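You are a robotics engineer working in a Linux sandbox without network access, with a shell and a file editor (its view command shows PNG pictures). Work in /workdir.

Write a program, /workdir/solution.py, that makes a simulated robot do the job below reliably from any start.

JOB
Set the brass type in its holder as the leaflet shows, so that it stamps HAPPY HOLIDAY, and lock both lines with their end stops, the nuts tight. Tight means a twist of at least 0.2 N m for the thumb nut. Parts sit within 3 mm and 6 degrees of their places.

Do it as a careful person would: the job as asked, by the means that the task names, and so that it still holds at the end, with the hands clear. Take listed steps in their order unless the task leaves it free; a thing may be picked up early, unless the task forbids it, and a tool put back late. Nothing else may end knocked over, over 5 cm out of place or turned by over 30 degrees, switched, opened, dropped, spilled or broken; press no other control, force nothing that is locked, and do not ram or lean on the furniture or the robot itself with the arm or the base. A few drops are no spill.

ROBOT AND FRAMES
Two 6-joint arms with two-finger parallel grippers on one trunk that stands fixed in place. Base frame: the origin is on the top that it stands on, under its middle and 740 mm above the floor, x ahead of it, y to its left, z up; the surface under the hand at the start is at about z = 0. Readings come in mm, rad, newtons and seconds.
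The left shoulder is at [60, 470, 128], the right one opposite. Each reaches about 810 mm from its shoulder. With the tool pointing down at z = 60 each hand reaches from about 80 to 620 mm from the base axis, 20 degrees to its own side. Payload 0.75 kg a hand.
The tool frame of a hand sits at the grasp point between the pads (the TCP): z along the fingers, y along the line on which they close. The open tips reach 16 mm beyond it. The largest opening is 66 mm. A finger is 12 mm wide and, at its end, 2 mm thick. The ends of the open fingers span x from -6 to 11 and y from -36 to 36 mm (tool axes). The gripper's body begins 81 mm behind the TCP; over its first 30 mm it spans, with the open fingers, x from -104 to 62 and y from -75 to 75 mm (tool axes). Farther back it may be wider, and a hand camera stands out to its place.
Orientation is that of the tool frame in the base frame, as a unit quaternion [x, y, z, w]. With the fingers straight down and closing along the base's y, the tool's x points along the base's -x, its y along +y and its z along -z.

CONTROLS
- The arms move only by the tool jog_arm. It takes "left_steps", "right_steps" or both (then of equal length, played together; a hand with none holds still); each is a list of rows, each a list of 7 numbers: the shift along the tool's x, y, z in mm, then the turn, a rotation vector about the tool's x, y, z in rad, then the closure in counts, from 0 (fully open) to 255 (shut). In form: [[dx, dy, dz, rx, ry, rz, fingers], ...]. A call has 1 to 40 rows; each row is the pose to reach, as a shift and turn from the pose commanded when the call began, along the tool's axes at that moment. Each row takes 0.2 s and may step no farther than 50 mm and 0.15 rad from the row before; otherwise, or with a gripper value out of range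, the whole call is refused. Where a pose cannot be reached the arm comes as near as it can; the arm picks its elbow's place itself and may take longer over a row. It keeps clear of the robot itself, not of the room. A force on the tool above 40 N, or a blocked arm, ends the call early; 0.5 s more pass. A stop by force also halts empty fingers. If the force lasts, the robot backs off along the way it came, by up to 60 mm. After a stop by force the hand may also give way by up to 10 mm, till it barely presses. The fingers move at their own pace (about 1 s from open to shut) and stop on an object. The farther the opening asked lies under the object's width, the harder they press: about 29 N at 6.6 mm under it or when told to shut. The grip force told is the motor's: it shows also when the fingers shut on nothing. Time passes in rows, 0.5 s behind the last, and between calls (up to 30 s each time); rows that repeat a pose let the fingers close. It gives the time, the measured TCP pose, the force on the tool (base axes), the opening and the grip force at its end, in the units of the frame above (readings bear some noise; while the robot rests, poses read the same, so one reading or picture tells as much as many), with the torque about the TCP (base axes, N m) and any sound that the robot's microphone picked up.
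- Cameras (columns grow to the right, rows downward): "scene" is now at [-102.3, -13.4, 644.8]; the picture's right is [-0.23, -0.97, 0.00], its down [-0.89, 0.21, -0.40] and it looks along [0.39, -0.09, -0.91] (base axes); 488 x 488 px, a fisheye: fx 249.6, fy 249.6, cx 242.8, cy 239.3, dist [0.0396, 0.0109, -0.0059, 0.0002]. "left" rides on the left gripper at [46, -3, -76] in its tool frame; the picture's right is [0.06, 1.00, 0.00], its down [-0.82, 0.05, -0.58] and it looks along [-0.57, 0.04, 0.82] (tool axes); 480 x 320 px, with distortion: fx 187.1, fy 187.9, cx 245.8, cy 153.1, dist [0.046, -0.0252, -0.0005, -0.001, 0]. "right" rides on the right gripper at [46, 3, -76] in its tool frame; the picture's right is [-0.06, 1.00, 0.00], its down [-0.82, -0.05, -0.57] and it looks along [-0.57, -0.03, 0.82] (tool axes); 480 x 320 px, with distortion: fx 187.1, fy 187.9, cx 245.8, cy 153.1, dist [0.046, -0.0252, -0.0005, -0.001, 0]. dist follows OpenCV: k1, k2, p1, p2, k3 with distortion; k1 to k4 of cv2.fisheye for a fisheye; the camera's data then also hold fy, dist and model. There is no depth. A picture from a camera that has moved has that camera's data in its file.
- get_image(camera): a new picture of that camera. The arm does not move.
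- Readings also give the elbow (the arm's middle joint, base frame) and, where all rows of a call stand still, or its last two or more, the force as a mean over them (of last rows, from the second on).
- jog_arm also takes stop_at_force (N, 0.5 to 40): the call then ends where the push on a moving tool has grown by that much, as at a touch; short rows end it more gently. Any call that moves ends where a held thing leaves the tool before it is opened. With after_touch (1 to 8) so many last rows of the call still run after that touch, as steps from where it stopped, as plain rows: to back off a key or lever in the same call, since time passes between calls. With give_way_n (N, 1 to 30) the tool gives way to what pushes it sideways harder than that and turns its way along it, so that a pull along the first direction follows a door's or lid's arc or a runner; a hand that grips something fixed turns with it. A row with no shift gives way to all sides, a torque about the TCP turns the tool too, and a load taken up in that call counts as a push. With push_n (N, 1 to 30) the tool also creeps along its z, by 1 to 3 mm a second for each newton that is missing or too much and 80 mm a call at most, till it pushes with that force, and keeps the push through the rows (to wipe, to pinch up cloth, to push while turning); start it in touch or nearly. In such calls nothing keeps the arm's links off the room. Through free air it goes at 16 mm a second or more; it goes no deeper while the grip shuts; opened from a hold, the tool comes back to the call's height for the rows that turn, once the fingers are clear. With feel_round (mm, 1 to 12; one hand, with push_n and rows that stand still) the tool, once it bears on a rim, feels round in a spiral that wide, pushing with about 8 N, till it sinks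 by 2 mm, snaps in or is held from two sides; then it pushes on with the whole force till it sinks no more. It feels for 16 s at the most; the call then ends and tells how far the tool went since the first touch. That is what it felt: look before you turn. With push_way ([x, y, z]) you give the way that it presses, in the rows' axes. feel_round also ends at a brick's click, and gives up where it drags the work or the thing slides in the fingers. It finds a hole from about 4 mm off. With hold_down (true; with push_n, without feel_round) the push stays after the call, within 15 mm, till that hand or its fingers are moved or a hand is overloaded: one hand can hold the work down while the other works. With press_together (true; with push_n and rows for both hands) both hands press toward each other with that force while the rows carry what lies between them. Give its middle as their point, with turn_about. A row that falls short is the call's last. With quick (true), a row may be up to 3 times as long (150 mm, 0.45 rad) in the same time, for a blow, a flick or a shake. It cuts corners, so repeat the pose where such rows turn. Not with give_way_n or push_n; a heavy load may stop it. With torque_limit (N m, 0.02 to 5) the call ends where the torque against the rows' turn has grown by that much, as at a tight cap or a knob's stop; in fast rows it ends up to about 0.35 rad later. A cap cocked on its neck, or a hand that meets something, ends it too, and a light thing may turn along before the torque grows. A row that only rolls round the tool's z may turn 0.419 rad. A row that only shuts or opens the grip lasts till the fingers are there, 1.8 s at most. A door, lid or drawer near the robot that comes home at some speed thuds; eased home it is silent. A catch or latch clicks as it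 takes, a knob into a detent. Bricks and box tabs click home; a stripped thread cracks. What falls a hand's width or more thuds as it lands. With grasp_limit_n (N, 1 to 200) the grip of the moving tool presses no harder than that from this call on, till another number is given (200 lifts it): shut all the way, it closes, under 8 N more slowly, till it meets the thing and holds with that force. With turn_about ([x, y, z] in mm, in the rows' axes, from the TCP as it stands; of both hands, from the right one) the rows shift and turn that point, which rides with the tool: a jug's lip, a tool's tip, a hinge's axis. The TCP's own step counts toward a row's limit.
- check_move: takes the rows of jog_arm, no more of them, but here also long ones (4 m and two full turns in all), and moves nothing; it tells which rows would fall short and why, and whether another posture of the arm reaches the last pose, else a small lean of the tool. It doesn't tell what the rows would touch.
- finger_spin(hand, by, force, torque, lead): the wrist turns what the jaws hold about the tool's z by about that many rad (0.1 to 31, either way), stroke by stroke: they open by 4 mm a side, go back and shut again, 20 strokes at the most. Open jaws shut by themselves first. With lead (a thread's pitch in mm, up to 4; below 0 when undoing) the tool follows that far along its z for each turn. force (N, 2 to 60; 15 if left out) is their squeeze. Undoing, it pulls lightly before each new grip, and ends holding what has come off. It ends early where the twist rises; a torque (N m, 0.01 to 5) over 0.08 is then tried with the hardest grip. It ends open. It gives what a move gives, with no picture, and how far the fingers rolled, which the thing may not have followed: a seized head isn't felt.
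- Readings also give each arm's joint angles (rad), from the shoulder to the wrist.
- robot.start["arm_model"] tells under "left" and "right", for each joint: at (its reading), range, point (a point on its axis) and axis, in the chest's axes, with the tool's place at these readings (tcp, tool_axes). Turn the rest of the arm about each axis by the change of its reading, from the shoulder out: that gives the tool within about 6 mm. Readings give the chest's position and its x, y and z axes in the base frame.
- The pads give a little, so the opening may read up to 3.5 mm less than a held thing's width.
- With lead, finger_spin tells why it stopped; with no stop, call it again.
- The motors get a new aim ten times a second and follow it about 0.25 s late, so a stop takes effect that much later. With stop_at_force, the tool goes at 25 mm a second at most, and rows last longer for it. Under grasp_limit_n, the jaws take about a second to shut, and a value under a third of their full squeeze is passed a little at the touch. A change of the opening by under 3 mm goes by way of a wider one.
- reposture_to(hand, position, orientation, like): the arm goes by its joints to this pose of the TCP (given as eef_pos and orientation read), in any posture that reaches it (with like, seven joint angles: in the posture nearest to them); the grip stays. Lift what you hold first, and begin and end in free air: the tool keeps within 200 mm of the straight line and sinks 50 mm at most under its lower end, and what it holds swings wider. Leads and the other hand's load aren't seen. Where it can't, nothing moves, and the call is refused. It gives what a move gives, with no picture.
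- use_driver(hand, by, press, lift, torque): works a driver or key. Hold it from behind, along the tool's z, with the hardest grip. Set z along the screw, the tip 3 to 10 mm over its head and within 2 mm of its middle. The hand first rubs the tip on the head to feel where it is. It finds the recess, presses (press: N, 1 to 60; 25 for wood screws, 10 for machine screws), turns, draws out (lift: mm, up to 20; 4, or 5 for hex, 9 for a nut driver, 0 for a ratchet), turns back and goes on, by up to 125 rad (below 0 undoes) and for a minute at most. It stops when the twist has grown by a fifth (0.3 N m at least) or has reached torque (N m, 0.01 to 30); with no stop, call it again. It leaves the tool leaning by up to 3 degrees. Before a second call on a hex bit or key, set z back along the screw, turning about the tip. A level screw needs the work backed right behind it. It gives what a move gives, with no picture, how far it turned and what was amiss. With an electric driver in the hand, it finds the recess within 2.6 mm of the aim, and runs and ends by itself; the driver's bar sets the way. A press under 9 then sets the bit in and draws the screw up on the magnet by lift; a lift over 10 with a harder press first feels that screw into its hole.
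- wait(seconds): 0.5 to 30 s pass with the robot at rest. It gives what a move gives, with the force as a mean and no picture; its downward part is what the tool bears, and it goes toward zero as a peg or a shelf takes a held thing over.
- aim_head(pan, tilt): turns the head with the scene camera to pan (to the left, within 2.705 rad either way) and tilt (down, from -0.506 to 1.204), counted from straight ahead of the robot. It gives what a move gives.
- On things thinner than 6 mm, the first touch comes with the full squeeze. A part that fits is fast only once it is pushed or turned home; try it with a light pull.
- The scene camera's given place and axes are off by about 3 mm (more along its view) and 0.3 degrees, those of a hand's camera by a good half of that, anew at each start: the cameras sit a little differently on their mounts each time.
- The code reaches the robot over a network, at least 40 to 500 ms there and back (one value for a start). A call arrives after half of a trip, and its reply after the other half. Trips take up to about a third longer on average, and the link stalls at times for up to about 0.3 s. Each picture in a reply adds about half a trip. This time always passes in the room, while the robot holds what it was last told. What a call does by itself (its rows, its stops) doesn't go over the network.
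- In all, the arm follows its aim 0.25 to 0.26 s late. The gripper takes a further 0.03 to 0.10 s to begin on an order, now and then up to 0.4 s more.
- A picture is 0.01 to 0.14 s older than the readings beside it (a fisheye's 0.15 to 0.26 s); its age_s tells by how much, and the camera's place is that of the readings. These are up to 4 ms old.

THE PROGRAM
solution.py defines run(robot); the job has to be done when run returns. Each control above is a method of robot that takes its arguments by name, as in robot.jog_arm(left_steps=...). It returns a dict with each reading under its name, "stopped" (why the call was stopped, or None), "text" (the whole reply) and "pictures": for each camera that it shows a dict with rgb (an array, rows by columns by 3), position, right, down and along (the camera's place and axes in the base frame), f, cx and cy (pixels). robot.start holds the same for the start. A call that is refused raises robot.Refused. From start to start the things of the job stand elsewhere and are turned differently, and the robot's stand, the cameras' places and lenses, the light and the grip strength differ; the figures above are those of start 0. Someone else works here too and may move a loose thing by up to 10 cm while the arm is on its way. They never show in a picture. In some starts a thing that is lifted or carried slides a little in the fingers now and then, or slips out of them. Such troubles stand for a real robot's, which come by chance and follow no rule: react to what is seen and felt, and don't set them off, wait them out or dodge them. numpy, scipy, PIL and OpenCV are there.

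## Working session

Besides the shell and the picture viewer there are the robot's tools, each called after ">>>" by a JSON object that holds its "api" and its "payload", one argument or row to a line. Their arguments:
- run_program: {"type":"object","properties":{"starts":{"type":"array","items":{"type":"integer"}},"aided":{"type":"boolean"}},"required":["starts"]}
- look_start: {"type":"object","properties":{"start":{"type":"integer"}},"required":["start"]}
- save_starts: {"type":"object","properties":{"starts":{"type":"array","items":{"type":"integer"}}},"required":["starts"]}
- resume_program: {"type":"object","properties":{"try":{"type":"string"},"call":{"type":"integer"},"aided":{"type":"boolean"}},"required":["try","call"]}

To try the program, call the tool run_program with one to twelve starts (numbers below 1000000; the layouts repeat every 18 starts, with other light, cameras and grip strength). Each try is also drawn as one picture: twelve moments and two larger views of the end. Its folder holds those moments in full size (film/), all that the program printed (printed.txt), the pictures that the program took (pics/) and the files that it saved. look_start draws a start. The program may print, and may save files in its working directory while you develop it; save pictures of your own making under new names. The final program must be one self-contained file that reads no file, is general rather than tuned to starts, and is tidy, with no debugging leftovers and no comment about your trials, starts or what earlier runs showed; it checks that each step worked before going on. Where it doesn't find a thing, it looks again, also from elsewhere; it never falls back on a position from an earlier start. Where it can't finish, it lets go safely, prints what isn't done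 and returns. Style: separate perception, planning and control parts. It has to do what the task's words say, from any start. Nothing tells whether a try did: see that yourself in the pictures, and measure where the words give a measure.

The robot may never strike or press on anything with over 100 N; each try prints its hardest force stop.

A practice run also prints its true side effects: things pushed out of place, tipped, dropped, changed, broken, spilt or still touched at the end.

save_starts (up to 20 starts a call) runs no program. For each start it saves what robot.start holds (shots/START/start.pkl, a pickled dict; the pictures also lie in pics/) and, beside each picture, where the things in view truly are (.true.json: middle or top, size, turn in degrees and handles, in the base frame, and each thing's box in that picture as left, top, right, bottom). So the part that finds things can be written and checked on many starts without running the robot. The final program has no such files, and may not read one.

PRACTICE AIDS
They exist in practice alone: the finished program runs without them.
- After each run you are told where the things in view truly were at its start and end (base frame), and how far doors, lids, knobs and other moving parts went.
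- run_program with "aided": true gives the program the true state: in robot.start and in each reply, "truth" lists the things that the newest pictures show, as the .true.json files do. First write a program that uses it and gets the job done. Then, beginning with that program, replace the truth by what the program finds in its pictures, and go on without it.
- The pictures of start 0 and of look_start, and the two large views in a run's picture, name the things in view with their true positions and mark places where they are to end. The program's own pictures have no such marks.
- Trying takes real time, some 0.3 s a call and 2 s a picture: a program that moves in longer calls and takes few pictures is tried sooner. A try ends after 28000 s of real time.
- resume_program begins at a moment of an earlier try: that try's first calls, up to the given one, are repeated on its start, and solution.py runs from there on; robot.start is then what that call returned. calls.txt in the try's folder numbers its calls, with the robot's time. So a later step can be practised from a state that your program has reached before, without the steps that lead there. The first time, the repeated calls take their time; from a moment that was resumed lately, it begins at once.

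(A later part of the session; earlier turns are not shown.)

```bash
cd /workdir && cat src/5_plan.py
```

```text
# =============================================================================
# Planning: what is in the way
# =============================================================================

FINGERS_TO_BASE = 100.0  # the least that the robot keeps between them and their arm's axis


class Room:
    """All that the hand must keep clear of, as upright boxes with rounded corners.

    With some slack, the fingers may nudge loose parts by so much.
    """

    def __init__(self, atlas, without=None, slack=0.0):
        self.atlas = atlas
        holder, table = atlas.holder.pose, atlas.table
        solids = [(frame(), (5000, 5000), 0),
                  (holder @ frame((PLATE_MIDDLE, 0, PLATE_TOP)), PLATE_SIZE, 0.5),
                  (holder @ frame((15 - (RAIL_LENGTH + 15) / 2, 0, RAIL_TOP)),
                   (RAIL_LENGTH + 15, 90), 0)]
        solids += [(holder @ frame((STUD_X, y, STUD_TOP)), (0, 0), 3) for _, y in LINES]
        solids += [(holder @ frame((x, y, RAIL_TOP)), (0, 0), 8)
                   for x in BOLT_X for y in (-BOLT_Y, BOLT_Y)]
        for pose, (length, width) in table.trays:
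            solids.append((raised(pose, TRAY_FLOOR), (length, width), 0))
            for sign in (-1, 1):
                solids += [(pose @ frame((sign * (length / 2 - 3), 0, TRAY_RIM)), (0, width), 6),
                           (pose @ frame((0, sign * (width / 2 - 3), TRAY_RIM)), (length, 0), 6)]
        if atlas.leaflet is not None:
            slope = LEAFLET_HEIGHT / np.cos(LEAFLET_LEAN)
            face = atlas.leaflet @ frame(rotation=rot("y", LEAFLET_LEAN - np.pi / 2))
            solids.append((face @ frame((slope / 2, 0, 8)), (slope + 10, LEAFLET_WIDTH), 15))
            wall = atlas.leaflet[0, 3] + LEAFLET_TO_WALL
            solids.append((frame((wall + 500, 0, 1000)), (1000, 5000), 0))
        solids += [(raised(pose, BYSTANDER_HEIGHT), size, 5) for pose, size in table.bystanders]
        solids += [(frame((x, y, top)), (0, 0), radius) for x, y, top, radius in ROBOT_BODY]
        for part in atlas.known(without):
            give = slack * (part in atlas.parts)
            solids.append((part.pose, (0, 0), 13 - give) if part.kind == "nut" else
                          (part.pose, np.subtract(part.size[:2], 2 * give).clip(0), 0))
        solids += [(hint.pose, np.subtract(hint.size[:2], 2 * slack), 4)
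                   for hint in atlas.unexplained() if not (without and without.covers(hint))]
        self.poses = np.array([inverse(pose)[:3] for pose, _, _ in solids])
        self.half = np.array([size for _, size, _ in solids], float)[:, :, None] / 2
        self.radius = np.array([radius for _, _, radius in solids], float)[:, None]

    def admits(self, side, tool, opening, margin=0.0):
        """Whether an arm can take a pose with ease, and with room for its hand and forearm.

        A margin below zero is for going on with a plan that has shifted a little.
        """
        chain = self.atlas.chains[side]
        joints = chain.joints(tool)
        if not chain.at_ease(joints - self.atlas.offsets(side), lenient=margin < 0):
            return False
        outline = hand_outline(opening)
        hand = carry(tool, outline[:, :3])
        if apart(hand[outline[:, 2] > -50].T, chain.shoulder).min() < FINGERS_TO_BASE:
            return False
        forearm = np.linspace(*chain.links(joints)[1][2:4], 8)
        points = np.vstack([hand, forearm])
        local = self.poses[:, :, :3] @ points.T + self.poses[:, :, 3:]
        beside = np.linalg.norm(np.maximum(np.abs(local[:, :2]) - self.half, 0), axis=1)
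        clearance = np.maximum(beside - self.radius, local[:, 2]).min(0)
        return bool(np.all(clearance > np.r_[outline[:, 3], [40] * len(forearm)] + margin))


# =============================================================================
# Planning: routes, views, grasps and moves
# =============================================================================

TRAVEL_HEIGHT, WIDE_OPEN, CLEAR_OF_NUT = 85.0, 66.0, 37.0
ROOMY_POINT = (240.0, 0.0)  # both hands get here with ease, and can lean all ways

Slot = namedtuple("Slot", "kind place")
Way = namedtuple("Way", "turn tilt shift")
Grasp = namedtuple("Grasp", "hold width gap way cost rough")
Move = namedtuple("Move", "side part start grasp goal final slack", defaults=[0.0])


def job_slots():
    """Every part's place in the holder's frame, in the leaflet's order."""
    slots = []
    for text, y in LINES:
        widths = np.array([TYPE_WIDTH[sign] for sign in text])
        slots += [Slot(sign, frame((x, y, PLATE_TOP + SIZE[sign][2])))
                  for sign, x in zip(text, widths / 2 - widths.cumsum())]
    for kind, under in (("stop", 0), ("nut", SIZE["stop"][2])):
        slots += [Slot(kind, frame((STUD_X, y, PLATE_TOP + under + SIZE[kind][2])))
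                  for _, y in LINES]
    return slots


def pointing_down(yaw, tilt=0.0):
    return rot("z", yaw) @ rot("y", np.pi + tilt)


def drawn_up(tool, height):
    """A hand goes straight up, but backs off along its own axis beside an arm's base."""
    if is_beside_base(tool[:3, 3]):
        return tool @ frame((0, 0, height / tool[2, 2]))
    return raised(tool, height)


def aloft(tool):
    return drawn_up(tool, max(0.0, TRAVEL_HEIGHT - tool[2, 3]))


def straight(start, goal, step):
    """Poses along a line, after the start and up to the goal."""
    shift, turn = goal[:3, 3] - start[:3, 3], turn_vector(goal[:3, :3] @ start[:3, :3].T)
    count = int(max(np.linalg.norm(shift) / step, np.linalg.norm(turn) / 0.1)) + 1
    return [frame(start[:3, 3] + share * shift, turn_matrix(share * turn) @ start[:3, :3])
            for share in np.arange(1, count + 1) / count]


def tool_pose(part_pose, grasp):
    return part_pose @ inverse(grasp.hold)


def squeezed(hold, planned):
    """A part's pose in the tool once the fingers have centred and squared it."""
    turn = turn_vector(hold[:3, :3] @ planned[:3, :3].T)
    return frame((hold[0, 3], planned[1, 3], hold[2, 3]), rot("y", turn[1]) @ planned[:3, :3])


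def make_grasp(part, turn, tilt, depth, gap, shift=(0.0, 0.0), cost=0.0):
    """A pinch at some depth under a part's top, shifted from its middle; angles in degrees.

    It is rough if it does not tell well how the part will lie between the fingers.
    """
    pinch = PINCH * (part.kind != "nut", 1, 1)
    tool = frame((*shift, -depth), pointing_down(*np.radians([turn, tilt]))) @ frame(-pinch)
    width = part.size[0] if part.kind == "nut" else np.abs(tool[:2, 1]) @ part.size[:2]
    rough = part.kind != "nut" and turn % 90 != 0
    cost += abs(tilt) / 12 + 0.1 * (7 - gap) ** 2
    return Grasp(inverse(tool), width, gap, Way(turn, tilt, shift), cost, rough)


def grasps(part):
    """The ways to take a part from above, the best first."""
    turns = {"nut": range(0, 360, 30), "stop": (0, 180)}.get(part.kind, (0, 90, 180, 270))
    deepest = min(8.5, part.size[2] - 6)
    found = []
    for turn, tilt, shallower, gap, off_middle in itertools.product(
            turns, (0, -12, 12, -24, 24, -36, 36), (0, 1.5, 3), (7, 4, 2.5),
            (0, -22, 22) if part.kind == "stop" else (0,)):
        off_neighbour = min(0, part.size[0] / 2 - 8.5) * (turn % 180 == 0)
        found.append(make_grasp(part, turn, tilt, deepest - shallower, gap,
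                                (off_middle + off_neighbour, 0), shallower + abs(off_middle) / 10))
    return sorted(found, key=lambda grasp: grasp.cost)


def reaching_grasps(part):
    """The ways to take a part beside an arm's base, leaning toward that: squarely, else not."""
    outward = from_arm_base(part.state)[1] - part.state[3]
    turn, deepest = np.degrees(outward), min(8.5, part.size[2] - 6)
    ways = [(90 * round(turn / 90), tilt, 0) for tilt in (24, 36)]
    ways += [(turn, tilt, short) for tilt in (36, 24, 12) for short in (0, 4, 8)]
    return [make_grasp(part, turn, tilt, deepest - shallower, gap,
                       tuple(rot("z", outward)[:2, 0] * short))
            for turn, tilt, short in ways for shallower in (0, 1.5, 3) for gap in (7, 4)]


def rough_grasps(part):
    """The ways to get any hold of a part that is hemmed in or leans, the surest first."""
    turns, aside = ((0, 180), 25) if part.kind == "stop" else (range(0, 360, 15), 5)
    depths = np.linspace(min(8.5, part.size[2] - 6), GLYPH_RELIEF * (part.kind in GLYPHS) - 1, 4)
    found = []
    for turn, tilt, depth, gap, off_middle in itertools.product(
            turns, (0, -20, 20), depths, (6, 3.5, 2), (0, -aside, aside)):
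        shift = tuple(rot("z", np.radians(turn))[:2, 0] * off_middle)
        cost = 14 / (depth + 4) + abs(wrap(turn, 90)) / 20 + abs(off_middle) / aside
        found.append(make_grasp(part, turn, tilt, depth, gap, shift, cost)._replace(rough=True))
    return sorted(found, key=lambda grasp: grasp.cost)


def tipping_grasps(part):
    """The ways to take a lying block whose x points to its glyph, leaning so as to turn it up."""
    depth = part.size[2] - np.clip(part.size[2] / 2, 9.3, 10.5)
    return [make_grasp(part, turn, tilt, depth, gap) for gap in (7, 4)
            for turn, tilt in ((0, 36), (180, -42), (0, 28), (180, -34))]


class Planner:
    """Chooses where the hands go, given all that the Atlas knows."""

    def __init__(self, atlas):
        self.atlas, self.chains = atlas, atlas.chains

    def parking(self, side):
        """A pose high up at the arm's own side, out of the other arm's way and of the view."""
        shoulder = self.chains[side].shoulder
        yaw = np.sign(shoulder[1]) * 1.1
        return frame((*(shoulder + rot("z", yaw) @ (210, 0, 0))[:2], 250), pointing_down(yaw))

    def drawn_in(self, side, tool, radius, height):
        """A pose brought nearer to the shoulder and higher, but not turned."""
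        shoulder = self.chains[side].shoulder
        out = (tool[:3, 3] - shoulder)[:2]
        out *= min(1, radius / np.linalg.norm(out))
        return frame((*(shoulder[:2] + out), max(height, tool[2, 3])), tool[:3, :3])

    def _swing(self, side, start, goal):
        """Poses for which the joints turn evenly and the height changes evenly."""
        chain = self.chains[side]
        first, last = chain.joints(start), chain.joints(goal)
        turn = np.abs(last - first)
        count = int(max(np.linalg.norm(goal[:3, 3] - start[:3, 3]) / 28,
                        turn[0] / 0.06, (turn[0] + turn[3] + turn[5]) / 0.12, turn[4] / 0.1) + 0.99)
        path = []
        for share in np.arange(1, count + 1) / max(count, 1):
            path.append(chain.pose(first + share * (last - first)))
            path[-1][2, 3] = start[2, 3] + share * (goal[2, 3] - start[2, 3])
        return path

    def routes(self, side, start, goal, opening, margins=(20, 0, -3)):
        """Paths that lead up, across and down from one pose to another, the roomiest first."""
        room, up, over = Room(self.atlas), aloft(start), aloft(goal)
        detours, offered = ((700, 0), (480, 115), (400, 140), (320, 170), (250, 220)), set()
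        for margin, detour in itertools.product(margins, detours):
            stations = [up, *(self.drawn_in(side, end, *detour) for end in (up, over)), over]
            across = sum((self._swing(side, *leg) for leg in itertools.pairwise(stations)), [])
            away = [min(apart(pose[:3, 3], end[:3, 3]) for end in (up, over)) for pose in across]
            if detour not in offered and all(
                    room.admits(side, pose, opening, min(margin, 0.12 * distance))
                    for pose, distance in zip(across, away)):
                offered.add(detour)
                yield straight(start, up, 12) + across + straight(over, goal, 12)

    def retreat(self, side, start):
        """Poses that lead up, straight back toward the shoulder, and round to the parking pose."""
        up = aloft(start)
        back = self.drawn_in(side, up, 260, 220)
        return (straight(start, up, 12) + straight(up, back, 28)
                + self._swing(side, back, self.parking(side)))

    def practice_point(self, side):
        """The middle of a group of things that an arm reaches with ease."""
        points = np.array([hint.state[:3] for hint in self.atlas.hints if hint.kind == "block"])
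        near = np.linalg.norm(points[:, None] - points, axis=-1) < 95
        reach = np.linalg.norm((points - self.chains[side].shoulder)[:, :2], axis=1)
        best = np.argmax(near.sum(1) - np.maximum(np.abs(reach - 370) - 70, 0) / 30)
        return points[near[best]].mean(0)

    def strain(self, side, tool):
        """A cost that grows toward full stretch and toward the end of the wrist's roll."""
        joints = self.chains[side].joints(tool)
        return max(0, 1.4 - joints[2]) + 0.15 * joints[5] ** 2

    def views(self, point, sides=SIDES, earlier=(), yaws=range(0, 360, 30),
              tilts=(0, -15, 15, -30, 30), aim=(0, 0, 68), margin=3.0):
        """Poses that put a point at `aim` in the tool's frame, unlike earlier ones if they can."""
        room, found = Room(self.atlas), []
        for side, yaw, tilt in itertools.product(sides, yaws, tilts):
            tool = frame(point, pointing_down(*np.radians([yaw, tilt]))) @ inverse(frame(aim))
            novelty = min([2.0] + [np.linalg.norm(turn_vector(tool[:3, :3] @ pose[:3, :3].T))
                                   for pose in earlier])
            found.append((self.strain(side, tool) + abs(tilt) / 40 - 1.5 * novelty, side, tool))
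        return ((side, tool) for _, side, tool in sorted(found, key=lambda view: view[0])
                if room.admits(side, tool, WIDE_OPEN, margin))

    def on_nut(self, side, slot):
        """The tool's pose on a nut that is right down, with the wrist's roll at its middle."""
        top = (self.atlas.holder.pose @ slot.place)[:3, 3]
        tool = frame(top + (0, 0, FINGERTIP - SIZE["nut"][2] + 2), pointing_down(0))
        return tool @ level(0, 0, 0, -self.chains[side].joints(tool)[5])

    def stroke(self, side, tool):
        """The least and the greatest roll of the wrist to which a hand can turn where it is."""
        room, rolls = Room(self.atlas), np.linspace(-2.7, 2.7, 55)
        free = [room.admits(side, tool @ level(0, 0, 0, roll), CLEAR_OF_NUT) for roll in rolls]
        runs = [[roll for roll, _ in run] for is_free, run in
                itertools.groupby(zip(rolls, free), key=lambda pair: pair[1]) if is_free]
        longest = max(runs, key=len, default=[0.0])
        return longest[0], longest[-1]

    @staticmethod
    def can_grasp(room, side, pose, grasp, margin=0.0):
        tool = tool_pose(pose, grasp)
        openings = [grasp.width + 2 * grasp.gap]
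        if grasp.rough and not is_beside_base(pose[:3, 3]):
            openings.append(grasp.width - 2)
        return (all(room.admits(side, tool, opening, margin) for opening in openings)
                and room.admits(side, aloft(tool), WIDE_OPEN, margin))

    def _grips(self, room, pose, choice):
        """Each way in which a hand can take a part, with the best depth and gap for it."""
        taken = set()
        for grasp, side in itertools.product(choice, SIDES):
            if (side, grasp.way) not in taken and self.can_grasp(room, side, pose, grasp):
                taken.add((side, grasp.way))
                yield side, grasp

    def moves(self, parts, slot, to_slot=True):
        """Moves that bring one of these parts to a slot, or else nearer to it; the best first."""
        rooms = {part: Room(self.atlas, part) for part in parts}
        standing = [part for part in parts if part.posture == "standing"]
        lying = [part for part in parts if part not in standing]
        direct = [move for part in standing * to_slot
                  for move in self._direct(rooms[part], part, part.pose, slot)]
        found = itertools.chain(sorted(direct, key=self._cost),
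                                *(self._relays(rooms[part], part, slot) for part in standing),
                                *(self._rightings(rooms[part], part) for part in lying
                                  if not is_beside_base(part.state)),
                                *(self._relays(rooms[part], part, slot) for part in lying))
        return filter(self._has_routes, found)

    def rough_moves(self, parts):
        """Moves to a roomy spot with any hold of a part, for which the fingers may nudge others."""
        grips = []
        for part in parts:
            choice = rough_grasps(part)
            for slack in (0.0, 3.0, 6.0):
                found = self._grips(Room(self.atlas, part, slack), part.pose, choice)
                grips += [(part, slack, *grip) for grip in itertools.islice(found, 10)]
        for part, slack, side, grasp in sorted(grips, key=lambda grip: grip[3].cost + grip[1] / 2):
            goals = self._rests(Room(self.atlas, part), side, grasp,
                                self._spots(part, ROOMY_POINT), frame((0, 0, part.size[2])))
            yield from filter(self._has_routes, (
                Move(side, part, part.pose, grasp, goal, False, slack)
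                for goal in itertools.islice(goals, 3)))

    def _has_routes(self, move):
        start, goal = (aloft(tool_pose(pose, move.grasp)) for pose in (move.start, move.goal))
        legs = ((self.parking(move.side), start, WIDE_OPEN), (start, goal, move.grasp.width))
        return all(any(self.routes(move.side, *leg, margins=(0,))) for leg in legs)

    def _cost(self, move):
        return move.grasp.cost + sum(self.strain(move.side, tool_pose(pose, move.grasp))
                                     for pose in (move.start, move.goal))

    def _direct(self, room, part, pose, slot, most=np.inf):
        """Moves from a pose into the slot."""
        goal = self.atlas.holder.pose @ slot.place
        choice = [grasp for grasp in grasps(part)
                  if grasp.cost < most and self._suits_slot(part.kind, grasp)]
        goal_turns = np.arange(0, 2 * np.pi, np.pi / 3) if part.kind == "nut" else (0,)
        for start_turn in (0, np.pi) if part.kind in SAME_WHEN_TURNED else (0,):
            start = pose @ level(0, 0, 0, start_turn)
            for side, grasp in self._grips(room, start, choice):
                end = min((goal @ level(0, 0, 0, turn) for turn in goal_turns),
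                          key=lambda end: self.strain(side, tool_pose(end, grasp)))
                if self.can_grasp(room, side, end, grasp._replace(gap=3)):
                    yield Move(side, part, start, grasp, end, True)

    @staticmethod
    def _suits_slot(kind, grasp):
        """Type and stops are set held across the channel, leaning away from the bar if at all."""
        tool = inverse(grasp.hold)
        if kind == "nut":
            return grasp.way.tilt == 0
        return abs(tool[1, 1]) > 0.9 and -0.01 < tool[0, 2] < 0.45 and abs(tool[0, 3]) < 15

    def is_free(self, part, spot):
        """Whether a part has room on a spot, as far as other loose things go."""
        return all(apart(spot, other.state) > (part.size[0] + other.size[0]) / 2 + 22
                   for other in self.atlas.parts + self.atlas.unexplained() if other is not part)

    def _spots(self, part, near):
        """Bare places of the table, the nearest to a point first, well spread."""
        chosen = []
        for spot in sorted(self.atlas.table.bare_spots(58 if part.kind == "stop" else 42),
                           key=lambda spot: apart(spot, near)):
            if all(apart(spot, other) > 50 for other in chosen) and self.is_free(part, spot):
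                chosen.append(spot)
                if len(chosen) == 14:
                    break
        return chosen

    def hiding_places(self):
        """Points that cover the table as far as the arms reach."""
        points = (grid(330, 550, 110) + (230, 0, 15)).reshape(-1, 3)
        return [point for point in points
                if TableView.in_reach(point) and not self.atlas.is_printed(frame(point))]

    def _rests(self, room, side, grasp, spots, posed, suits=lambda goal: True):
        """For each spot, the easiest pose in which a hand can put a part there."""
        for spot in spots:
            goals = sorted((level(*spot, 0, yaw) @ posed for yaw in np.radians(range(0, 360, 30))),
                           key=lambda goal: self.strain(side, tool_pose(goal, grasp)))
            yield from itertools.islice((goal for goal in goals if self.can_grasp(
                room, side, goal, grasp) and suits(goal)), 1)

    def aside(self, side, part, grasp, near):
        """Poses on bare spots in which a held part can be put down as it was."""
        room, spots = Room(self.atlas), self._spots(part, near)
        for lift in (0, 3, 8):
            yield from self._rests(room, side, grasp, spots, frame((0, 0, part.size[2] + lift)))

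    def _relays(self, room, part, slot):
        """Moves to a bare spot from which the part can be taken further."""
        def leads_on(most, pose):
            if part.posture == "standing":
                return any(self._direct(room, part, pose, slot, most))
            return any(self._grips(room, pose, tipping_grasps(part)[:2]))

        reaching = is_beside_base(part.state) and part.kind != "stop"
        choice = reaching_grasps(part) if reaching else grasps(part)
        grips = list(itertools.islice(self._grips(room, part.pose, choice), 10))
        spots = self._spots(part, (self.atlas.holder.pose @ slot.place)[:3, 3])
        for most, (side, grasp) in itertools.product((0.5, 3.0), grips):
            goals = self._rests(room, side, grasp, spots, frame((0, 0, part.size[2])),
                                functools.partial(leads_on, most))
            for goal in itertools.islice(goals, 3):
                yield Move(side, part, part.pose, grasp, goal, False)

    def _rightings(self, room, part):
        """Moves that tip a lying block, or a stop on its edge, so far that it falls on its foot."""
        length, width, height = part.size
        if part.kind == "stop":
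            choice = grasps(part)
            posed = frame((0, 0, 5), rot("x", np.radians(42))) @ frame((0, width / 2, height))
        else:
            choice = tipping_grasps(part)
            posed = (frame((0, 0, max(1, 9 - length / 2)), rot("y", np.radians(-80)))
                     @ frame((length / 2, 0, height)))
        spots = self._spots(part, part.state)
        for side, grasp in self._grips(room, part.pose, choice):
            goals = self._rests(room, side, grasp, spots, posed,
                                lambda goal: self.is_free(part, goal[:3, 3]))
            for goal in itertools.islice(goals, 3):
                yield Move(side, part, part.pose, grasp, goal, False)
```

```bash
cd /workdir && cat src/7_job.py
```

```text
# =============================================================================
# Control: getting about and looking
# =============================================================================

TIME_ALLOWED = 6000.0  # seconds, after which the job is given up
FROM_ABOVE = {"tilts": (17,), "aim": (0, 0, 74)}
FROM_ASLANT = [{"tilts": (tilt,), "aim": (x, 0, z)}
               for tilt, x, z in ((-34, 20, 34), (-24, -8, 44), (-12, -40, 47), (0, -76, 42))]


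class Scout:
    """Takes the cameras to where they see, and keeps the Atlas up to date."""

    def __init__(self, robot):
        self.robot = robot
        self.atlas = Atlas({side: Chain(robot.start, side) for side in SIDES})
        self.planner = Planner(self.atlas)
        self.arms = {side: Arm(robot, side, self.atlas) for side in SIDES}

    @property
    def has_time(self):
        return max(arm.time for arm in self.arms.values()) < TIME_ALLOWED

    def _route(self, side, start, goal, opening, *lead_in):
        """The first of the planner's routes that the robot finds no fault with, or None."""
        routes = itertools.islice(self.planner.routes(side, start, goal, opening), 3)
        return next((path for path in routes if self.arms[side].can_follow(*lead_in, path)), None)

    def _route_from_here(self, side, goal):
        for other in SIDES:
            if other != side:
                self.park(other)
        return self._route(side, self.arms[side].pose, goal, self.arms[side].opening)

    def can_make(self, move):
        start, goal = (tool_pose(pose, move.grasp) for pose in (move.start, move.goal))
        there = self._route_from_here(move.side, start)
        return bool(there and self._route(move.side, start, goal, move.grasp.width, there))

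    def try_travel(self, side, goal):
        """Takes a hand to a pose, with the other one parked. Tells whether there was a route."""
        path = self._route_from_here(side, goal)
        if path:
            self.arms[side].follow(path)
        return bool(path)

    def travel(self, side, goal):
        if not self.try_travel(side, goal):
            raise Mishap(f"no route for the {side} hand")

    def park(self, side):
        arm, home = self.arms[side], self.planner.parking(side)
        if apart(arm.pose[:3, 3], home[:3, 3]) > 60:
            path = self.atlas.table and self._route(side, arm.pose, home, WIDE_OPEN)
            arm.follow(path or self.planner.retreat(side, arm.pose))
        arm.pin_command()

    def look_at(self, point, earlier=None, **wishes):
        """A picture of a point from the best pose that can be reached, or None."""
        earlier = [] if earlier is None else earlier
        for side, tool in itertools.islice(self.planner.views(point, earlier=earlier, **wishes), 8):
            if self.try_travel(side, tool):
                earlier.append(tool)
                picture = self.arms[side].picture()
                self.atlas.absorb(picture)
                return picture
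        earlier.append(np.eye(4))
        return None

    def view_table(self):
        for side in SIDES:
            self.park(side)
        for pan, tilt in ((0, 1.0), (0.2, 1.15), (-0.2, 0.85)):
            self.robot.aim_head(pan=pan, tilt=tilt)
            self.robot.wait(seconds=0.5)
            table = TableView(Picture(self.robot.get_image(camera="scene")["pictures"]["scene"]))
            if ((table.holder is not None or self.atlas.holder)
                    and (table.leaflet is not None or self.atlas.leaflet is not None)):
                self.atlas.take_table(table)
                return
        raise Mishap("the holder and the leaflet are not to be seen")

    def calibrate(self, side):
        """Looks at some type and at the holder from several sides, to learn an arm's errors."""
        point, earlier = self.planner.practice_point(side), []
        for tilts, distance, margin in (((0,), 100, 25), ((20,), 90, 20), ((-20,), 75, 12),
                                        ((0, 10), 68, 5)):
            self.look_at(point, earlier, sides=[side], tilts=tilts, aim=(0, 0, distance),
                         margin=margin)
        earlier = []
        for x in (-65, -40, -90, -65, -65):
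            self.look_at(carry(self.atlas.holder.pose, (x, 0, RAIL_TOP)), earlier, sides=[side])
            if self.atlas.words_seen(side) >= 9:
                break
        if self.atlas.words_seen(side) < 4:
            raise Mishap(f"the {side} hand does not find the holder where it should be")

    def look_at_hints(self):
        """Has a close look, or two, at each thing that is not known yet."""
        def worth_a_look(hint):
            stops = sum(part.kind == "stop" for part in self.atlas.known())
            return len(hint.views) < 2 and (hint.kind != "stop" or stops < len(LINES))

        while hints := list(filter(worth_a_look, self.atlas.unexplained())):
            hint = min(hints, key=lambda hint: (hint.kind, min(
                apart(hint.state, arm.pose[:3, 3]) for arm in self.arms.values())))
            self.look_at(hint.state[:3], hint.views)

    def look_aslant(self, point, yaw):
        """A picture of the side of a thing that faces away from a yaw, or None."""
        yaws = np.degrees(yaw) + np.array([0, -25, 25])
        pictures = (self.look_at(point, yaws=yaws, **stance) for stance in FROM_ASLANT)
        return next(filter(None, pictures), None)

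    def look_down_on(self, thing):
        point = np.r_[thing.state[:2], self.atlas.ground(thing.state)[0] + 15]
        return self.look_at(point, thing.views, **FROM_ABOVE) or self.look_at(point, thing.views)

    def measure(self, thing, picture):
        """A thing as a lying box, fitted to a picture from above and to slanting ones, or None."""
        kind, floor = rough_kind(thing.kind), self.atlas.ground(thing.state)[0]
        outlines = picture and find_outlines(picture, kind, np.r_[thing.state[:2], floor + 15],
                                             self.atlas.known(thing))
        if not outlines:
            return None
        pose = outlines[0][0]
        pictures = [self.look_aslant(pose[:3, 3] - (0, 0, 5), yaw_of(pose) + turn)
                    for turn in np.arange(4) * np.pi / 2]
        box = find_fallen([picture, *filter(None, pictures)], kind, outlines[0],
                          self.atlas.ground(pose[:3, 3])[0], self.atlas.known(thing))
        return box and Part.at(kind, box[0], size=tuple(box[1]), posture="lying")

    def examine(self, hint):
        """Finds out how a thing lies that does not show as a standing part, and notes it."""
        picture = self.look_down_on(hint)
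        part = hint in self.atlas.unexplained() and self.measure(hint, picture)
        if hint not in self.atlas.unexplained():
            return
        if part and not any(map(part.covers, self.atlas.parts)):
            hint.state[:2] = part.state[:2]
            self.atlas.parts.append(part)
        else:
            self.atlas.hints.remove(hint)

    def look_for_strays(self, point, kinds):
        """Looks down on a place for blocks or stops that the head's camera has not told apart."""
        picture = kinds and self.look_at(point, **FROM_ABOVE)
        for kind in kinds if picture else ():
            for pose, _ in find_outlines(picture, kind, point, self.atlas.known()):
                if all(apart(pose[:3, 3], hint.state) > 20 for hint in self.atlas.unexplained()):
                    self.atlas.expect(kind, pose)


# =============================================================================
# Control: taking parts and putting them in their places
# =============================================================================

MOST_SLIDE = {"stop": 2.5, "nut": 1.6}
AROUND_STUD = ((0, 0), (0.9, 0), (-0.9, 0), (0, 0.9), (0, -0.9), (1.8, 0), (-1.8, 0))

Load = namedtuple("Load", "side part grasp mark")


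class Setter:
    """Carries out moves. Each step raises a Mishap if it did not work."""

    def __init__(self, scout):
        self.scout, self.atlas, self.planner = scout, scout.atlas, scout.planner
        self.load = None

    @property
    def arm(self):
        return self.scout.arms[self.load.side]

    def pick(self, move, must_see):
        """Takes a part. Tells False if a look from close by calls for a new plan."""
        arm, part, grasp = self.scout.arms[move.side], move.part, move.grasp
        turn = inverse(part.pose) @ move.start
        self.scout.travel(move.side, aloft(tool_pose(move.start, grasp)))
        seen = self.atlas.absorb(arm.picture())
        if must_see and part.posture == "standing" and part not in seen:
            self.atlas.doubt(part)
            return False
        start, room = part.pose @ turn, Room(self.atlas, part, move.slack)
        if not self.planner.can_grasp(room, move.side, start, grasp, -0.8):
            return False
        tool = tool_pose(start, grasp)
        arm.set_fingers(grasp.width + 2 * grasp.gap)
        above = drawn_up(tool, part.state[2] + 10 + abs(grasp.way.tilt) / 8 - carry(tool, PINCH)[2])
        arm.go(above)
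        arm.settle(above, tolerance=grasp.gap / 4)
        arm.go(tool, 6)
        if arm.miss(tool)[2] > -5.0:
            arm.settle(tool, tolerance=0.8)
        if arm.miss(tool)[2] < -3.5:
            raise Mishap(f"something is in the {move.side} hand's way")
        arm.set_fingers(0)
        self.atlas.forget(part)
        hold, offset = squeezed(inverse(arm.pose) @ start, grasp.hold), np.eye(4)
        if grasp.rough or part.posture == "lying":
            grasp = grasp._replace(width=max(arm.opening + 1, 10.5))
        elif part.kind in GLYPHS:
            offset = find_mark(arm.picture(), part.kind, arm.pose @ hold)
        if offset is None or not -4 < arm.opening - grasp.width < 1:
            arm.set_fingers(move.grasp.width + 2 * grasp.gap)
            raise Mishap(f"{part.kind} is not between the fingers as it should be")
        grasp = grasp._replace(hold=hold @ frame(0.6 * offset[:3, 3]))
        self.load = Load(move.side, part, grasp, hold @ offset)
        return True

    def is_holding(self):
        return self.load is not None and self.arm.opening > self.load.grasp.width / 2

    def has_slid(self):
        """Whether the held part has left the place that it had between the fingers."""
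        _, part, grasp, mark = self.load
        picture = self.arm.picture()
        self.atlas.absorb_words(picture)
        if not self.is_holding():
            raise Mishap(f"{part.kind} has slipped out")
        offset = find_mark(picture, part.kind, self.arm.pose @ mark)
        if offset is None:
            return part.kind in GLYPHS
        if part.kind in HOLES:
            grasp = grasp._replace(hold=mark @ frame(offset[:3, 3] / 2))
            self.load = self.load._replace(grasp=grasp)
        return apart(offset[:3, 3], (0, 0)) > MOST_SLIDE.get(part.kind, 1.4)

    def let_go(self, gap):
        """Lets go of the held part and rises, first backing out from under it if it leans aside."""
        arm = self.arm
        arm.relax()
        arm.set_fingers(self.load.grasp.width + 2 * gap)
        self.load = None
        if abs(arm.pose[2, 1]) > 0.3:
            arm.go(arm.pose @ frame((0, 0, -25)), 5)
        arm.rise()
        arm.set_fingers(WIDE_OPEN)

    def put_down(self, goal):
        """Puts the held part down. Tells False if it could not get there, or the spot is taken."""
        arm, (side, part, grasp, _) = self.arm, self.load
        tool = tool_pose(goal, grasp)
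        if not self.scout.try_travel(side, aloft(tool)):
            return False
        self.atlas.absorb(arm.picture())
        if not self.planner.is_free(part, goal[:3, 3]):
            self.atlas.table.cover(goal[:3, 3])
            return False
        arm.go(raised(tool, 6))
        arm.go(raised(tool, -2), 3)
        self.let_go(7)
        self.atlas.expect(part.kind, goal)
        if part.kind == "block" and goal[2, 2] > 0.9 and not grasp.rough:
            self.atlas.add(Part.at(part.kind, goal, size=part.size, posture=part.posture))
        self.atlas.absorb(arm.picture())
        return True

    def put_aside(self):
        """Puts the held part on a bare spot, where it comes to rest squarely. Gives that pose."""
        side, part, grasp, _ = self.load
        self.arm.rise()
        for pose in self.planner.aside(side, part, grasp, self.arm.pose[:3, 3]):
            if self.put_down(pose):
                return pose
        self.scout.park(side)
        raise Mishap(f"no spot to put {part.kind} on")

    def turn_nut_over(self, slot):
        """Puts the held nut down and tips it twice the same way, first onto its rim."""
        pose, sizes = self.put_aside(), [SIZE["nut"], SIZE["nut"][::-1]]
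        for _ in range(4):
            nut = Part.at("block", pose, size=sizes[0], posture="lying")
            self.atlas.add(nut)
            moves = itertools.islice(self.planner.moves([nut], slot), 20)
            move = next(filter(self.scout.can_make, moves), None)
            if not (move and self.pick(move, must_see=False) and self.put_down(move.goal)):
                return
            pose = move.goal
            if pose[2, 2] < 0.5:
                x, y, _ = carry(pose, (0, 0, -sizes.pop(0)[2] / 2))
                pose = level(x, y, nut.size[0], np.arctan2(-pose[1, 2], -pose[0, 2]))
            if not sizes:
                return

    def insert(self, place, hover, tries, is_home=lambda height: True):
        """Lowers the held part to a place in the holder's frame, shifted by each of the tries.

        Gives how high it then stands above the place, or None if it had slid in the fingers.
        """
        arm, (side, part, _, _) = self.arm, self.load

        def held_at(x, y, z):
            return tool_pose(self.atlas.holder.pose @ frame((x, y, z)) @ place, self.load.grasp)

        self.scout.travel(side, held_at(-3 * (part.kind in GLYPHS), 0, hover + 11))
        for x, y in tries:
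            if self.has_slid():
                return None
            foot = carry(self.load.grasp.hold, (0, 0, -part.size[2]))
            arm.go(held_at(x, y, hover), 5)
            arm.settle(held_at(x, y, hover), foot, 0.45)
            for z in (hover - 10, -2.5) if hover > 12 else (-2.5,):
                arm.go(held_at(x, y, z), 3)
                height = -arm.miss(held_at(x, y, 0), foot)[2]
                if height > hover - 6.5:
                    break
            if height < max(3.0, hover / 4) and is_home(height):
                return height
            arm.go(held_at(x, y, hover + 3), 5)
        raise Mishap(f"{part.kind} does not go into its place")

    def set_type(self, slot, line_end):
        """Sets a piece of type a little short of its place, and slides it home."""
        arm, grasp = self.arm, self.load.grasp
        place = frame((line_end - 3.5, 0, 0)) @ slot.place
        height = self.insert(place, 8.5, ((0, 0), (-1, 1.3), (-1, -1.3)))
        if height is None:
            return False
        home = frame((5, 0, height + 0.3)) @ slot.place
< truncated lines 321-370 >
....set_fingers(0)
            if abs(arm.opening - SIZE["nut"][0]) > 4:
                raise Mishap("the nut is not between the fingers")

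        resists = False
        for _ in range(int(2 * np.pi * (NUT_TRAVEL + 4) / NUT_PITCH / max(last - first, 1))):
            arm.set_fingers(CLEAR_OF_NUT)
            if resists:
                arm.rise()
                grip(np.clip(arm.wrist_roll, first, last - 1.0))
                tight = self.tighten(arm)
                arm.set_fingers(CLEAR_OF_NUT)
                if tight:
                    arm.rise()
                    arm.set_fingers(WIDE_OPEN)
                    return
            grip(first)
            resists = arm.roll(last - first, 0.24, torque_limit=0.1) is None
        raise Mishap("the nut does not get tight")

    @staticmethod
    def tighten(arm):
        """Turns in small steps till the twist is there or the pads slip. Tells if it was enough."""
        twists, best = [], 0.0
        while len(twists) < 20 and best < TWIST_WANTED:
            twist = arm.roll(0.045, 0.016)
            if twist is None:
                raise Mishap("the hand was stopped on the nut")
            twists.append(twist)
            best = max(best, sum(twists[-3:]) / 3)
        arm.roll(-0.02, 0.016)
        return best > TWIST_ENOUGH


# =============================================================================
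# Control: the job
# =============================================================================

class Job:
    """Fills one slot after the other, checks each, and starts afresh after a mishap."""

    MOST_TRIES = 16
    STACKED = 44.0  # a part with a higher top rests on the set type

    def __init__(self, robot):
        self.scout = Scout(robot)
        self.atlas, self.planner = self.scout.atlas, self.scout.planner
        self.setter = Setter(self.scout)
        self.slots = job_slots()
        self.tries = [0] * len(self.slots)
        self.tried_grips, self.unsearched = [], []
        self.last_seen = (0.0, 0.0)
        self.lines_checked = True

    def open_slots(self):
        return [index for index in range(len(self.slots)) if index not in self.atlas.seated]

    def line_of(self, index):
        """The slots of type in a slot's channel."""
        return [other for other, slot in enumerate(self.slots)
                if slot.kind in GLYPHS and slot.place[1, 3] == self.slots[index].place[1, 3]]

    # ----- checking

    def offset_of(self, picture, index):
        """How a slot's part lies from its place, or None if the picture does not show it there."""
        kind, pose = self.slots[index].kind, self.atlas.holder.pose @ self.slots[index].place
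        if kind == "stop":
            match = find_stop(picture, pose, 3, on_steel=True)
            return match and inverse(pose) @ match.pose
        return find_mark(picture, kind, pose, (0, 1, 5) if kind in GLYPHS else (0, 1))

    def check(self, indices, picture=None):
        """Looks at seated parts, from several sides if need be. Gives those that are amiss."""
        amiss, views = list(indices), {index: [] for index in indices}
        while amiss:
            for index in list(amiss) if picture else []:
                pose = self.atlas.holder.pose @ self.slots[index].place
                if picture.range_to(pose[:3, 3]) < 190 and picture.shows(carry(pose, ring(11))):
                    offset = self.offset_of(picture, index)
                    kind = self.slots[index].kind
                    if (offset is not None
                            and apart(offset[:3, 3], (0, 0)) < (3.5 if kind == "stop" else 2.4)
                            and abs(yaw_of(offset)) < np.radians(12 if kind == "O" else 5)):
                        self.atlas.seated[index].state[:2] = (pose @ offset)[:2, 3]
                        amiss.remove(index)
            index = next((index for index in amiss if len(views[index]) < 2), None)
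            if index is None:
                break
            picture = self.scout.look_at(self.atlas.seated[index].state[:3], views[index])
        return amiss

    def has_nut(self, slot):
        """Whether there is a nut on a slot's stud, at any height."""
        pose, views = raised(self.atlas.holder.pose @ slot.place, NUT_TRAVEL / 2), []
        pictures = (self.scout.look_at(pose[:3, 3], views) for _ in range(2))
        return any(picture and find_nut(picture, pose, 3) for picture in pictures)

    def reopen(self, index):
        """Counts a slot's part as loose again, and the type that follows it in its line."""
        later = [other for other in self.line_of(index) if other > index]
        for other in [index] + later:
            if part := self.atlas.seated.pop(other, None):
                self.atlas.expect(part.kind, part.pose)

    def check_type(self):
        """Checks the lines that have no stop yet."""
        unlocked = [self.line_of(index) for index in self.open_slots()
                    if self.slots[index].kind == "stop"]
        for index in self.check([index for index in sum(unlocked, [])
                                 if index in self.atlas.seated]):
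            self.reopen(index)
        self.lines_checked = True

    def line_end(self, index):
        """How far the last piece of type in a slot's channel stands back from its place."""
        last = max((other for other in self.line_of(index) if other in self.atlas.seated),
                   default=None)
        if last is None:
            return 0.0
        x = carry(inverse(self.atlas.holder.pose), self.atlas.seated[last].state[:3])[0]
        return min(0.0, x - self.slots[last].place[0, 3])

    # ----- finding

    def missing(self):
        """The rough kinds of the parts that are needed and not known."""
        needed = Counter(self.slots[index].kind for index in self.open_slots())
        lacking = needed - Counter(part.kind for part in self.atlas.parts)
        return sorted({rough_kind(kind) for kind in lacking})

    def candidates(self, kind):
        parts = [part for part in self.atlas.parts if part.kind == kind]
        unread = [part for part in self.atlas.parts if part.kind == "block"]
        return parts or (unread if kind != "stop" else [])

    def search(self, kind):
        """Looks for a part, ever more thoroughly, till one is known."""
        def examine_fallen():
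            for hint in sorted(self.atlas.unexplained(),
                               key=lambda hint: apart(hint.state, self.last_seen)):
                if hint.kind == rough_kind(kind) and not self.candidates(kind):
                    self.scout.examine(hint)

        def sweep():
            while self.unsearched and self.scout.has_time and not self.candidates(kind):
                self.scout.look_for_strays(self.unsearched.pop(), [rough_kind(kind)])
                self.scout.look_at_hints()
                examine_fallen()

        for step in (self.scout.look_at_hints, self.scout.view_table, self.scout.look_at_hints,
                     examine_fallen, sweep):
            if self.candidates(kind):
                break
            step()
        return self.candidates(kind)

    def plan_search(self, point):
        """Lays out where to look for a missing part, from a point outward."""
        self.last_seen = point
        self.unsearched = sorted(self.planner.hiding_places(), key=lambda spot: -apart(spot, point))

    def stray(self):
        """A loose part on the holder, or None; one on the type first, then from the far end on."""
        for hint in self.atlas.unexplained():
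            if self.atlas.on_holder(hint.state) and hint.kind in self.missing():
                self.scout.examine(hint)
            elif self.atlas.on_holder(hint.state):
                self.atlas.hints.remove(hint)
        strays = [part for part in self.atlas.parts if self.atlas.on_holder(part.state)]
        to_holder = inverse(self.atlas.holder.pose)
        return min(strays, default=None, key=lambda part: (
            part.state[2] < self.STACKED, carry(to_holder, part.state[:3])[0]))

    # ----- doing

    def advance(self, index):
        """Makes one move toward filling a slot."""
        slot = self.slots[index]
        if slot.kind == "nut" and self.tries[index] > 1 and self.has_nut(slot):
            self.confirm(index, self.setter.go_on_with_nut(slot))
            return
        parts = self.search(slot.kind)
        clearings = (self.planner.moves([part], self.slot_for(part), to_slot=False)
                     for part in self.neighbours(parts))
        self.move_one(parts, index, itertools.chain(
            self.planner.moves(parts, slot), itertools.chain.from_iterable(clearings),
            self.planner.rough_moves(parts)))

    def slot_for(self, part):
        slots = [self.slots[index] for index in self.open_slots()]
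        return next((slot for slot in slots if slot.kind == part.kind), slots[0])

    def neighbours(self, parts):
        """The parts that crowd some others, but for spare type, which has to stay where it is."""
        needed = [self.slots[index].kind for index in self.open_slots()] + ["block"]
        return [other for other in self.atlas.parts if other.kind in needed and any(
            0 < apart(other.state, part.state) < (other.size[0] + part.size[0]) / 2 + 20
            for part in parts)]

    def move_one(self, parts, index, moves):
        """Makes one of the moves. If none serves, the parts may lean, and are measured anew."""
        move = self.choose(moves) if len(self.tried_grips) < 5 else None
        if move is None:
            boxes = [part.posture == "standing"
                     and self.scout.measure(part, self.scout.look_down_on(part)) or part
                     for part in parts]
            move = self.choose(self.planner.rough_moves(boxes))
        if move is None:
            self.tried_grips.clear()
            raise Mishap(f"no way to bring {self.slots[index].kind} to its place")
        self.make(index, move)

    def make(self, index, move):
        self.tried_grips.append((move.side, tool_pose(move.start, move.grasp)))
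        if self.setter.pick(move, must_see=len(self.tried_grips) < 3):
            self.tried_grips.clear()
            if move.final and self.set_part(index, move):
                self.confirm(index, move.side)
            elif move.final or not self.setter.put_down(move.goal):
                self.setter.put_aside()

    def choose(self, moves):
        """The first move that the robot can make, and whose grip has not just been in vain."""
        def failures(move):
            tool = tool_pose(move.start, move.grasp)
            return sum(side == move.side and apart(pose[:3, 3], tool[:3, 3]) < 5
                       and np.linalg.norm(turn_vector(pose[:3, :3] @ tool[:3, :3].T)) < 0.15
                       for side, pose in self.tried_grips)

        untried = (move for move in moves if failures(move) < (1 if move.grasp.rough else 2))
        return next(filter(self.scout.can_make, itertools.islice(untried, 60)), None)

    def confirm(self, index, side):
        slot = self.slots[index]
        self.atlas.seated[index] = Part.at(slot.kind, self.atlas.holder.pose @ slot.place)
        self.lines_checked = any(self.slots[other].kind in GLYPHS for other in self.open_slots())
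        picture = self.scout.arms[side].picture()
        self.atlas.absorb(picture)
        if self.check([index], picture):
            self.reopen(index)
            raise Mishap(f"{slot.kind} does not sit in its place")

    def set_part(self, index, move):
        slot = self.slots[index]
        if slot.kind == "nut":
            return self.setter.set_nut(slot, move.goal)
        if slot.kind == "stop":
            return self.setter.set_stop(slot)
        return self.setter.set_type(slot, self.line_end(index))

    def free_hands(self):
        if self.setter.is_holding():
            self.setter.put_aside()
        elif self.setter.load:
            self.plan_search(self.setter.arm.pose[:3, 3])
            self.setter.load = None
        for arm in self.scout.arms.values():
            if arm.closure == 255:
                arm.set_fingers(arm.opening + 10)
            arm.rise()
            arm.set_fingers(WIDE_OPEN)

    def start_afresh(self):
        self.free_hands()
        self.scout.view_table()
        self.scout.look_at_hints()
        for x in (-40, -135):
            self.scout.look_for_strays(carry(self.atlas.holder.pose, (x, 0, 25)), self.missing())
        self.scout.look_at_hints()

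    def prepare(self):
        self.atlas.clear()
        self.free_hands()
        self.scout.view_table()
        self.plan_search(carry(self.atlas.holder.pose, (PLATE_MIDDLE, 0, 0)))
        for side in SIDES:
            self.scout.calibrate(side)
        self.scout.look_at_hints()

    @staticmethod
    def attempt(step, *arguments):
        """Takes a step, and tells whether it worked. No fault may keep a hand from letting go."""
        try:
            step(*arguments)
        except Exception as mishap:
            print(f"Setback: {mishap}")
            return False
        return True

    def recover(self, step):
        """Takes a step that may need several attempts."""
        return any(self.attempt(step) for _ in range(4))

    def next_step(self, index):
        """Clears the holder of strays, then checks the lines if need be, then goes on."""
        stray = self.stray()
        if stray:
            self.tries[index] += 1
            self.lines_checked = False
            self.move_one([stray], index, self.planner.rough_moves([stray]))
        elif not self.lines_checked:
            self.check_type()
        else:
            self.tries[index] += 1
            self.advance(index)

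    def work(self):
        while self.open_slots() and self.scout.has_time:
            index = self.open_slots()[0]
            if self.tries[index] == self.MOST_TRIES:
                return
            if not self.attempt(self.next_step, index):
                self.lines_checked = False
                if not self.recover(self.start_afresh):
                    return

    def check_result(self):
        """Has a last look at the type and the nuts; a stop under its nut cannot have moved."""
        self.free_hands()
        for index in self.check([index for index in self.atlas.seated
                                 if self.slots[index].kind != "stop"]):
            del self.atlas.seated[index]

    def stand_clear(self):
        self.free_hands()
        for side in SIDES:
            self.scout.park(side)

    def finish(self):
        self.recover(self.check_result)
        self.recover(self.stand_clear)
        undone = [self.slots[index].kind for index in self.open_slots()]
        print("Not done: " + ", ".join(undone) if undone else "Both lines are set and locked.")


def run(robot):
    job = Job(robot)
    if job.recover(job.prepare):
        job.work()
    job.finish()
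```

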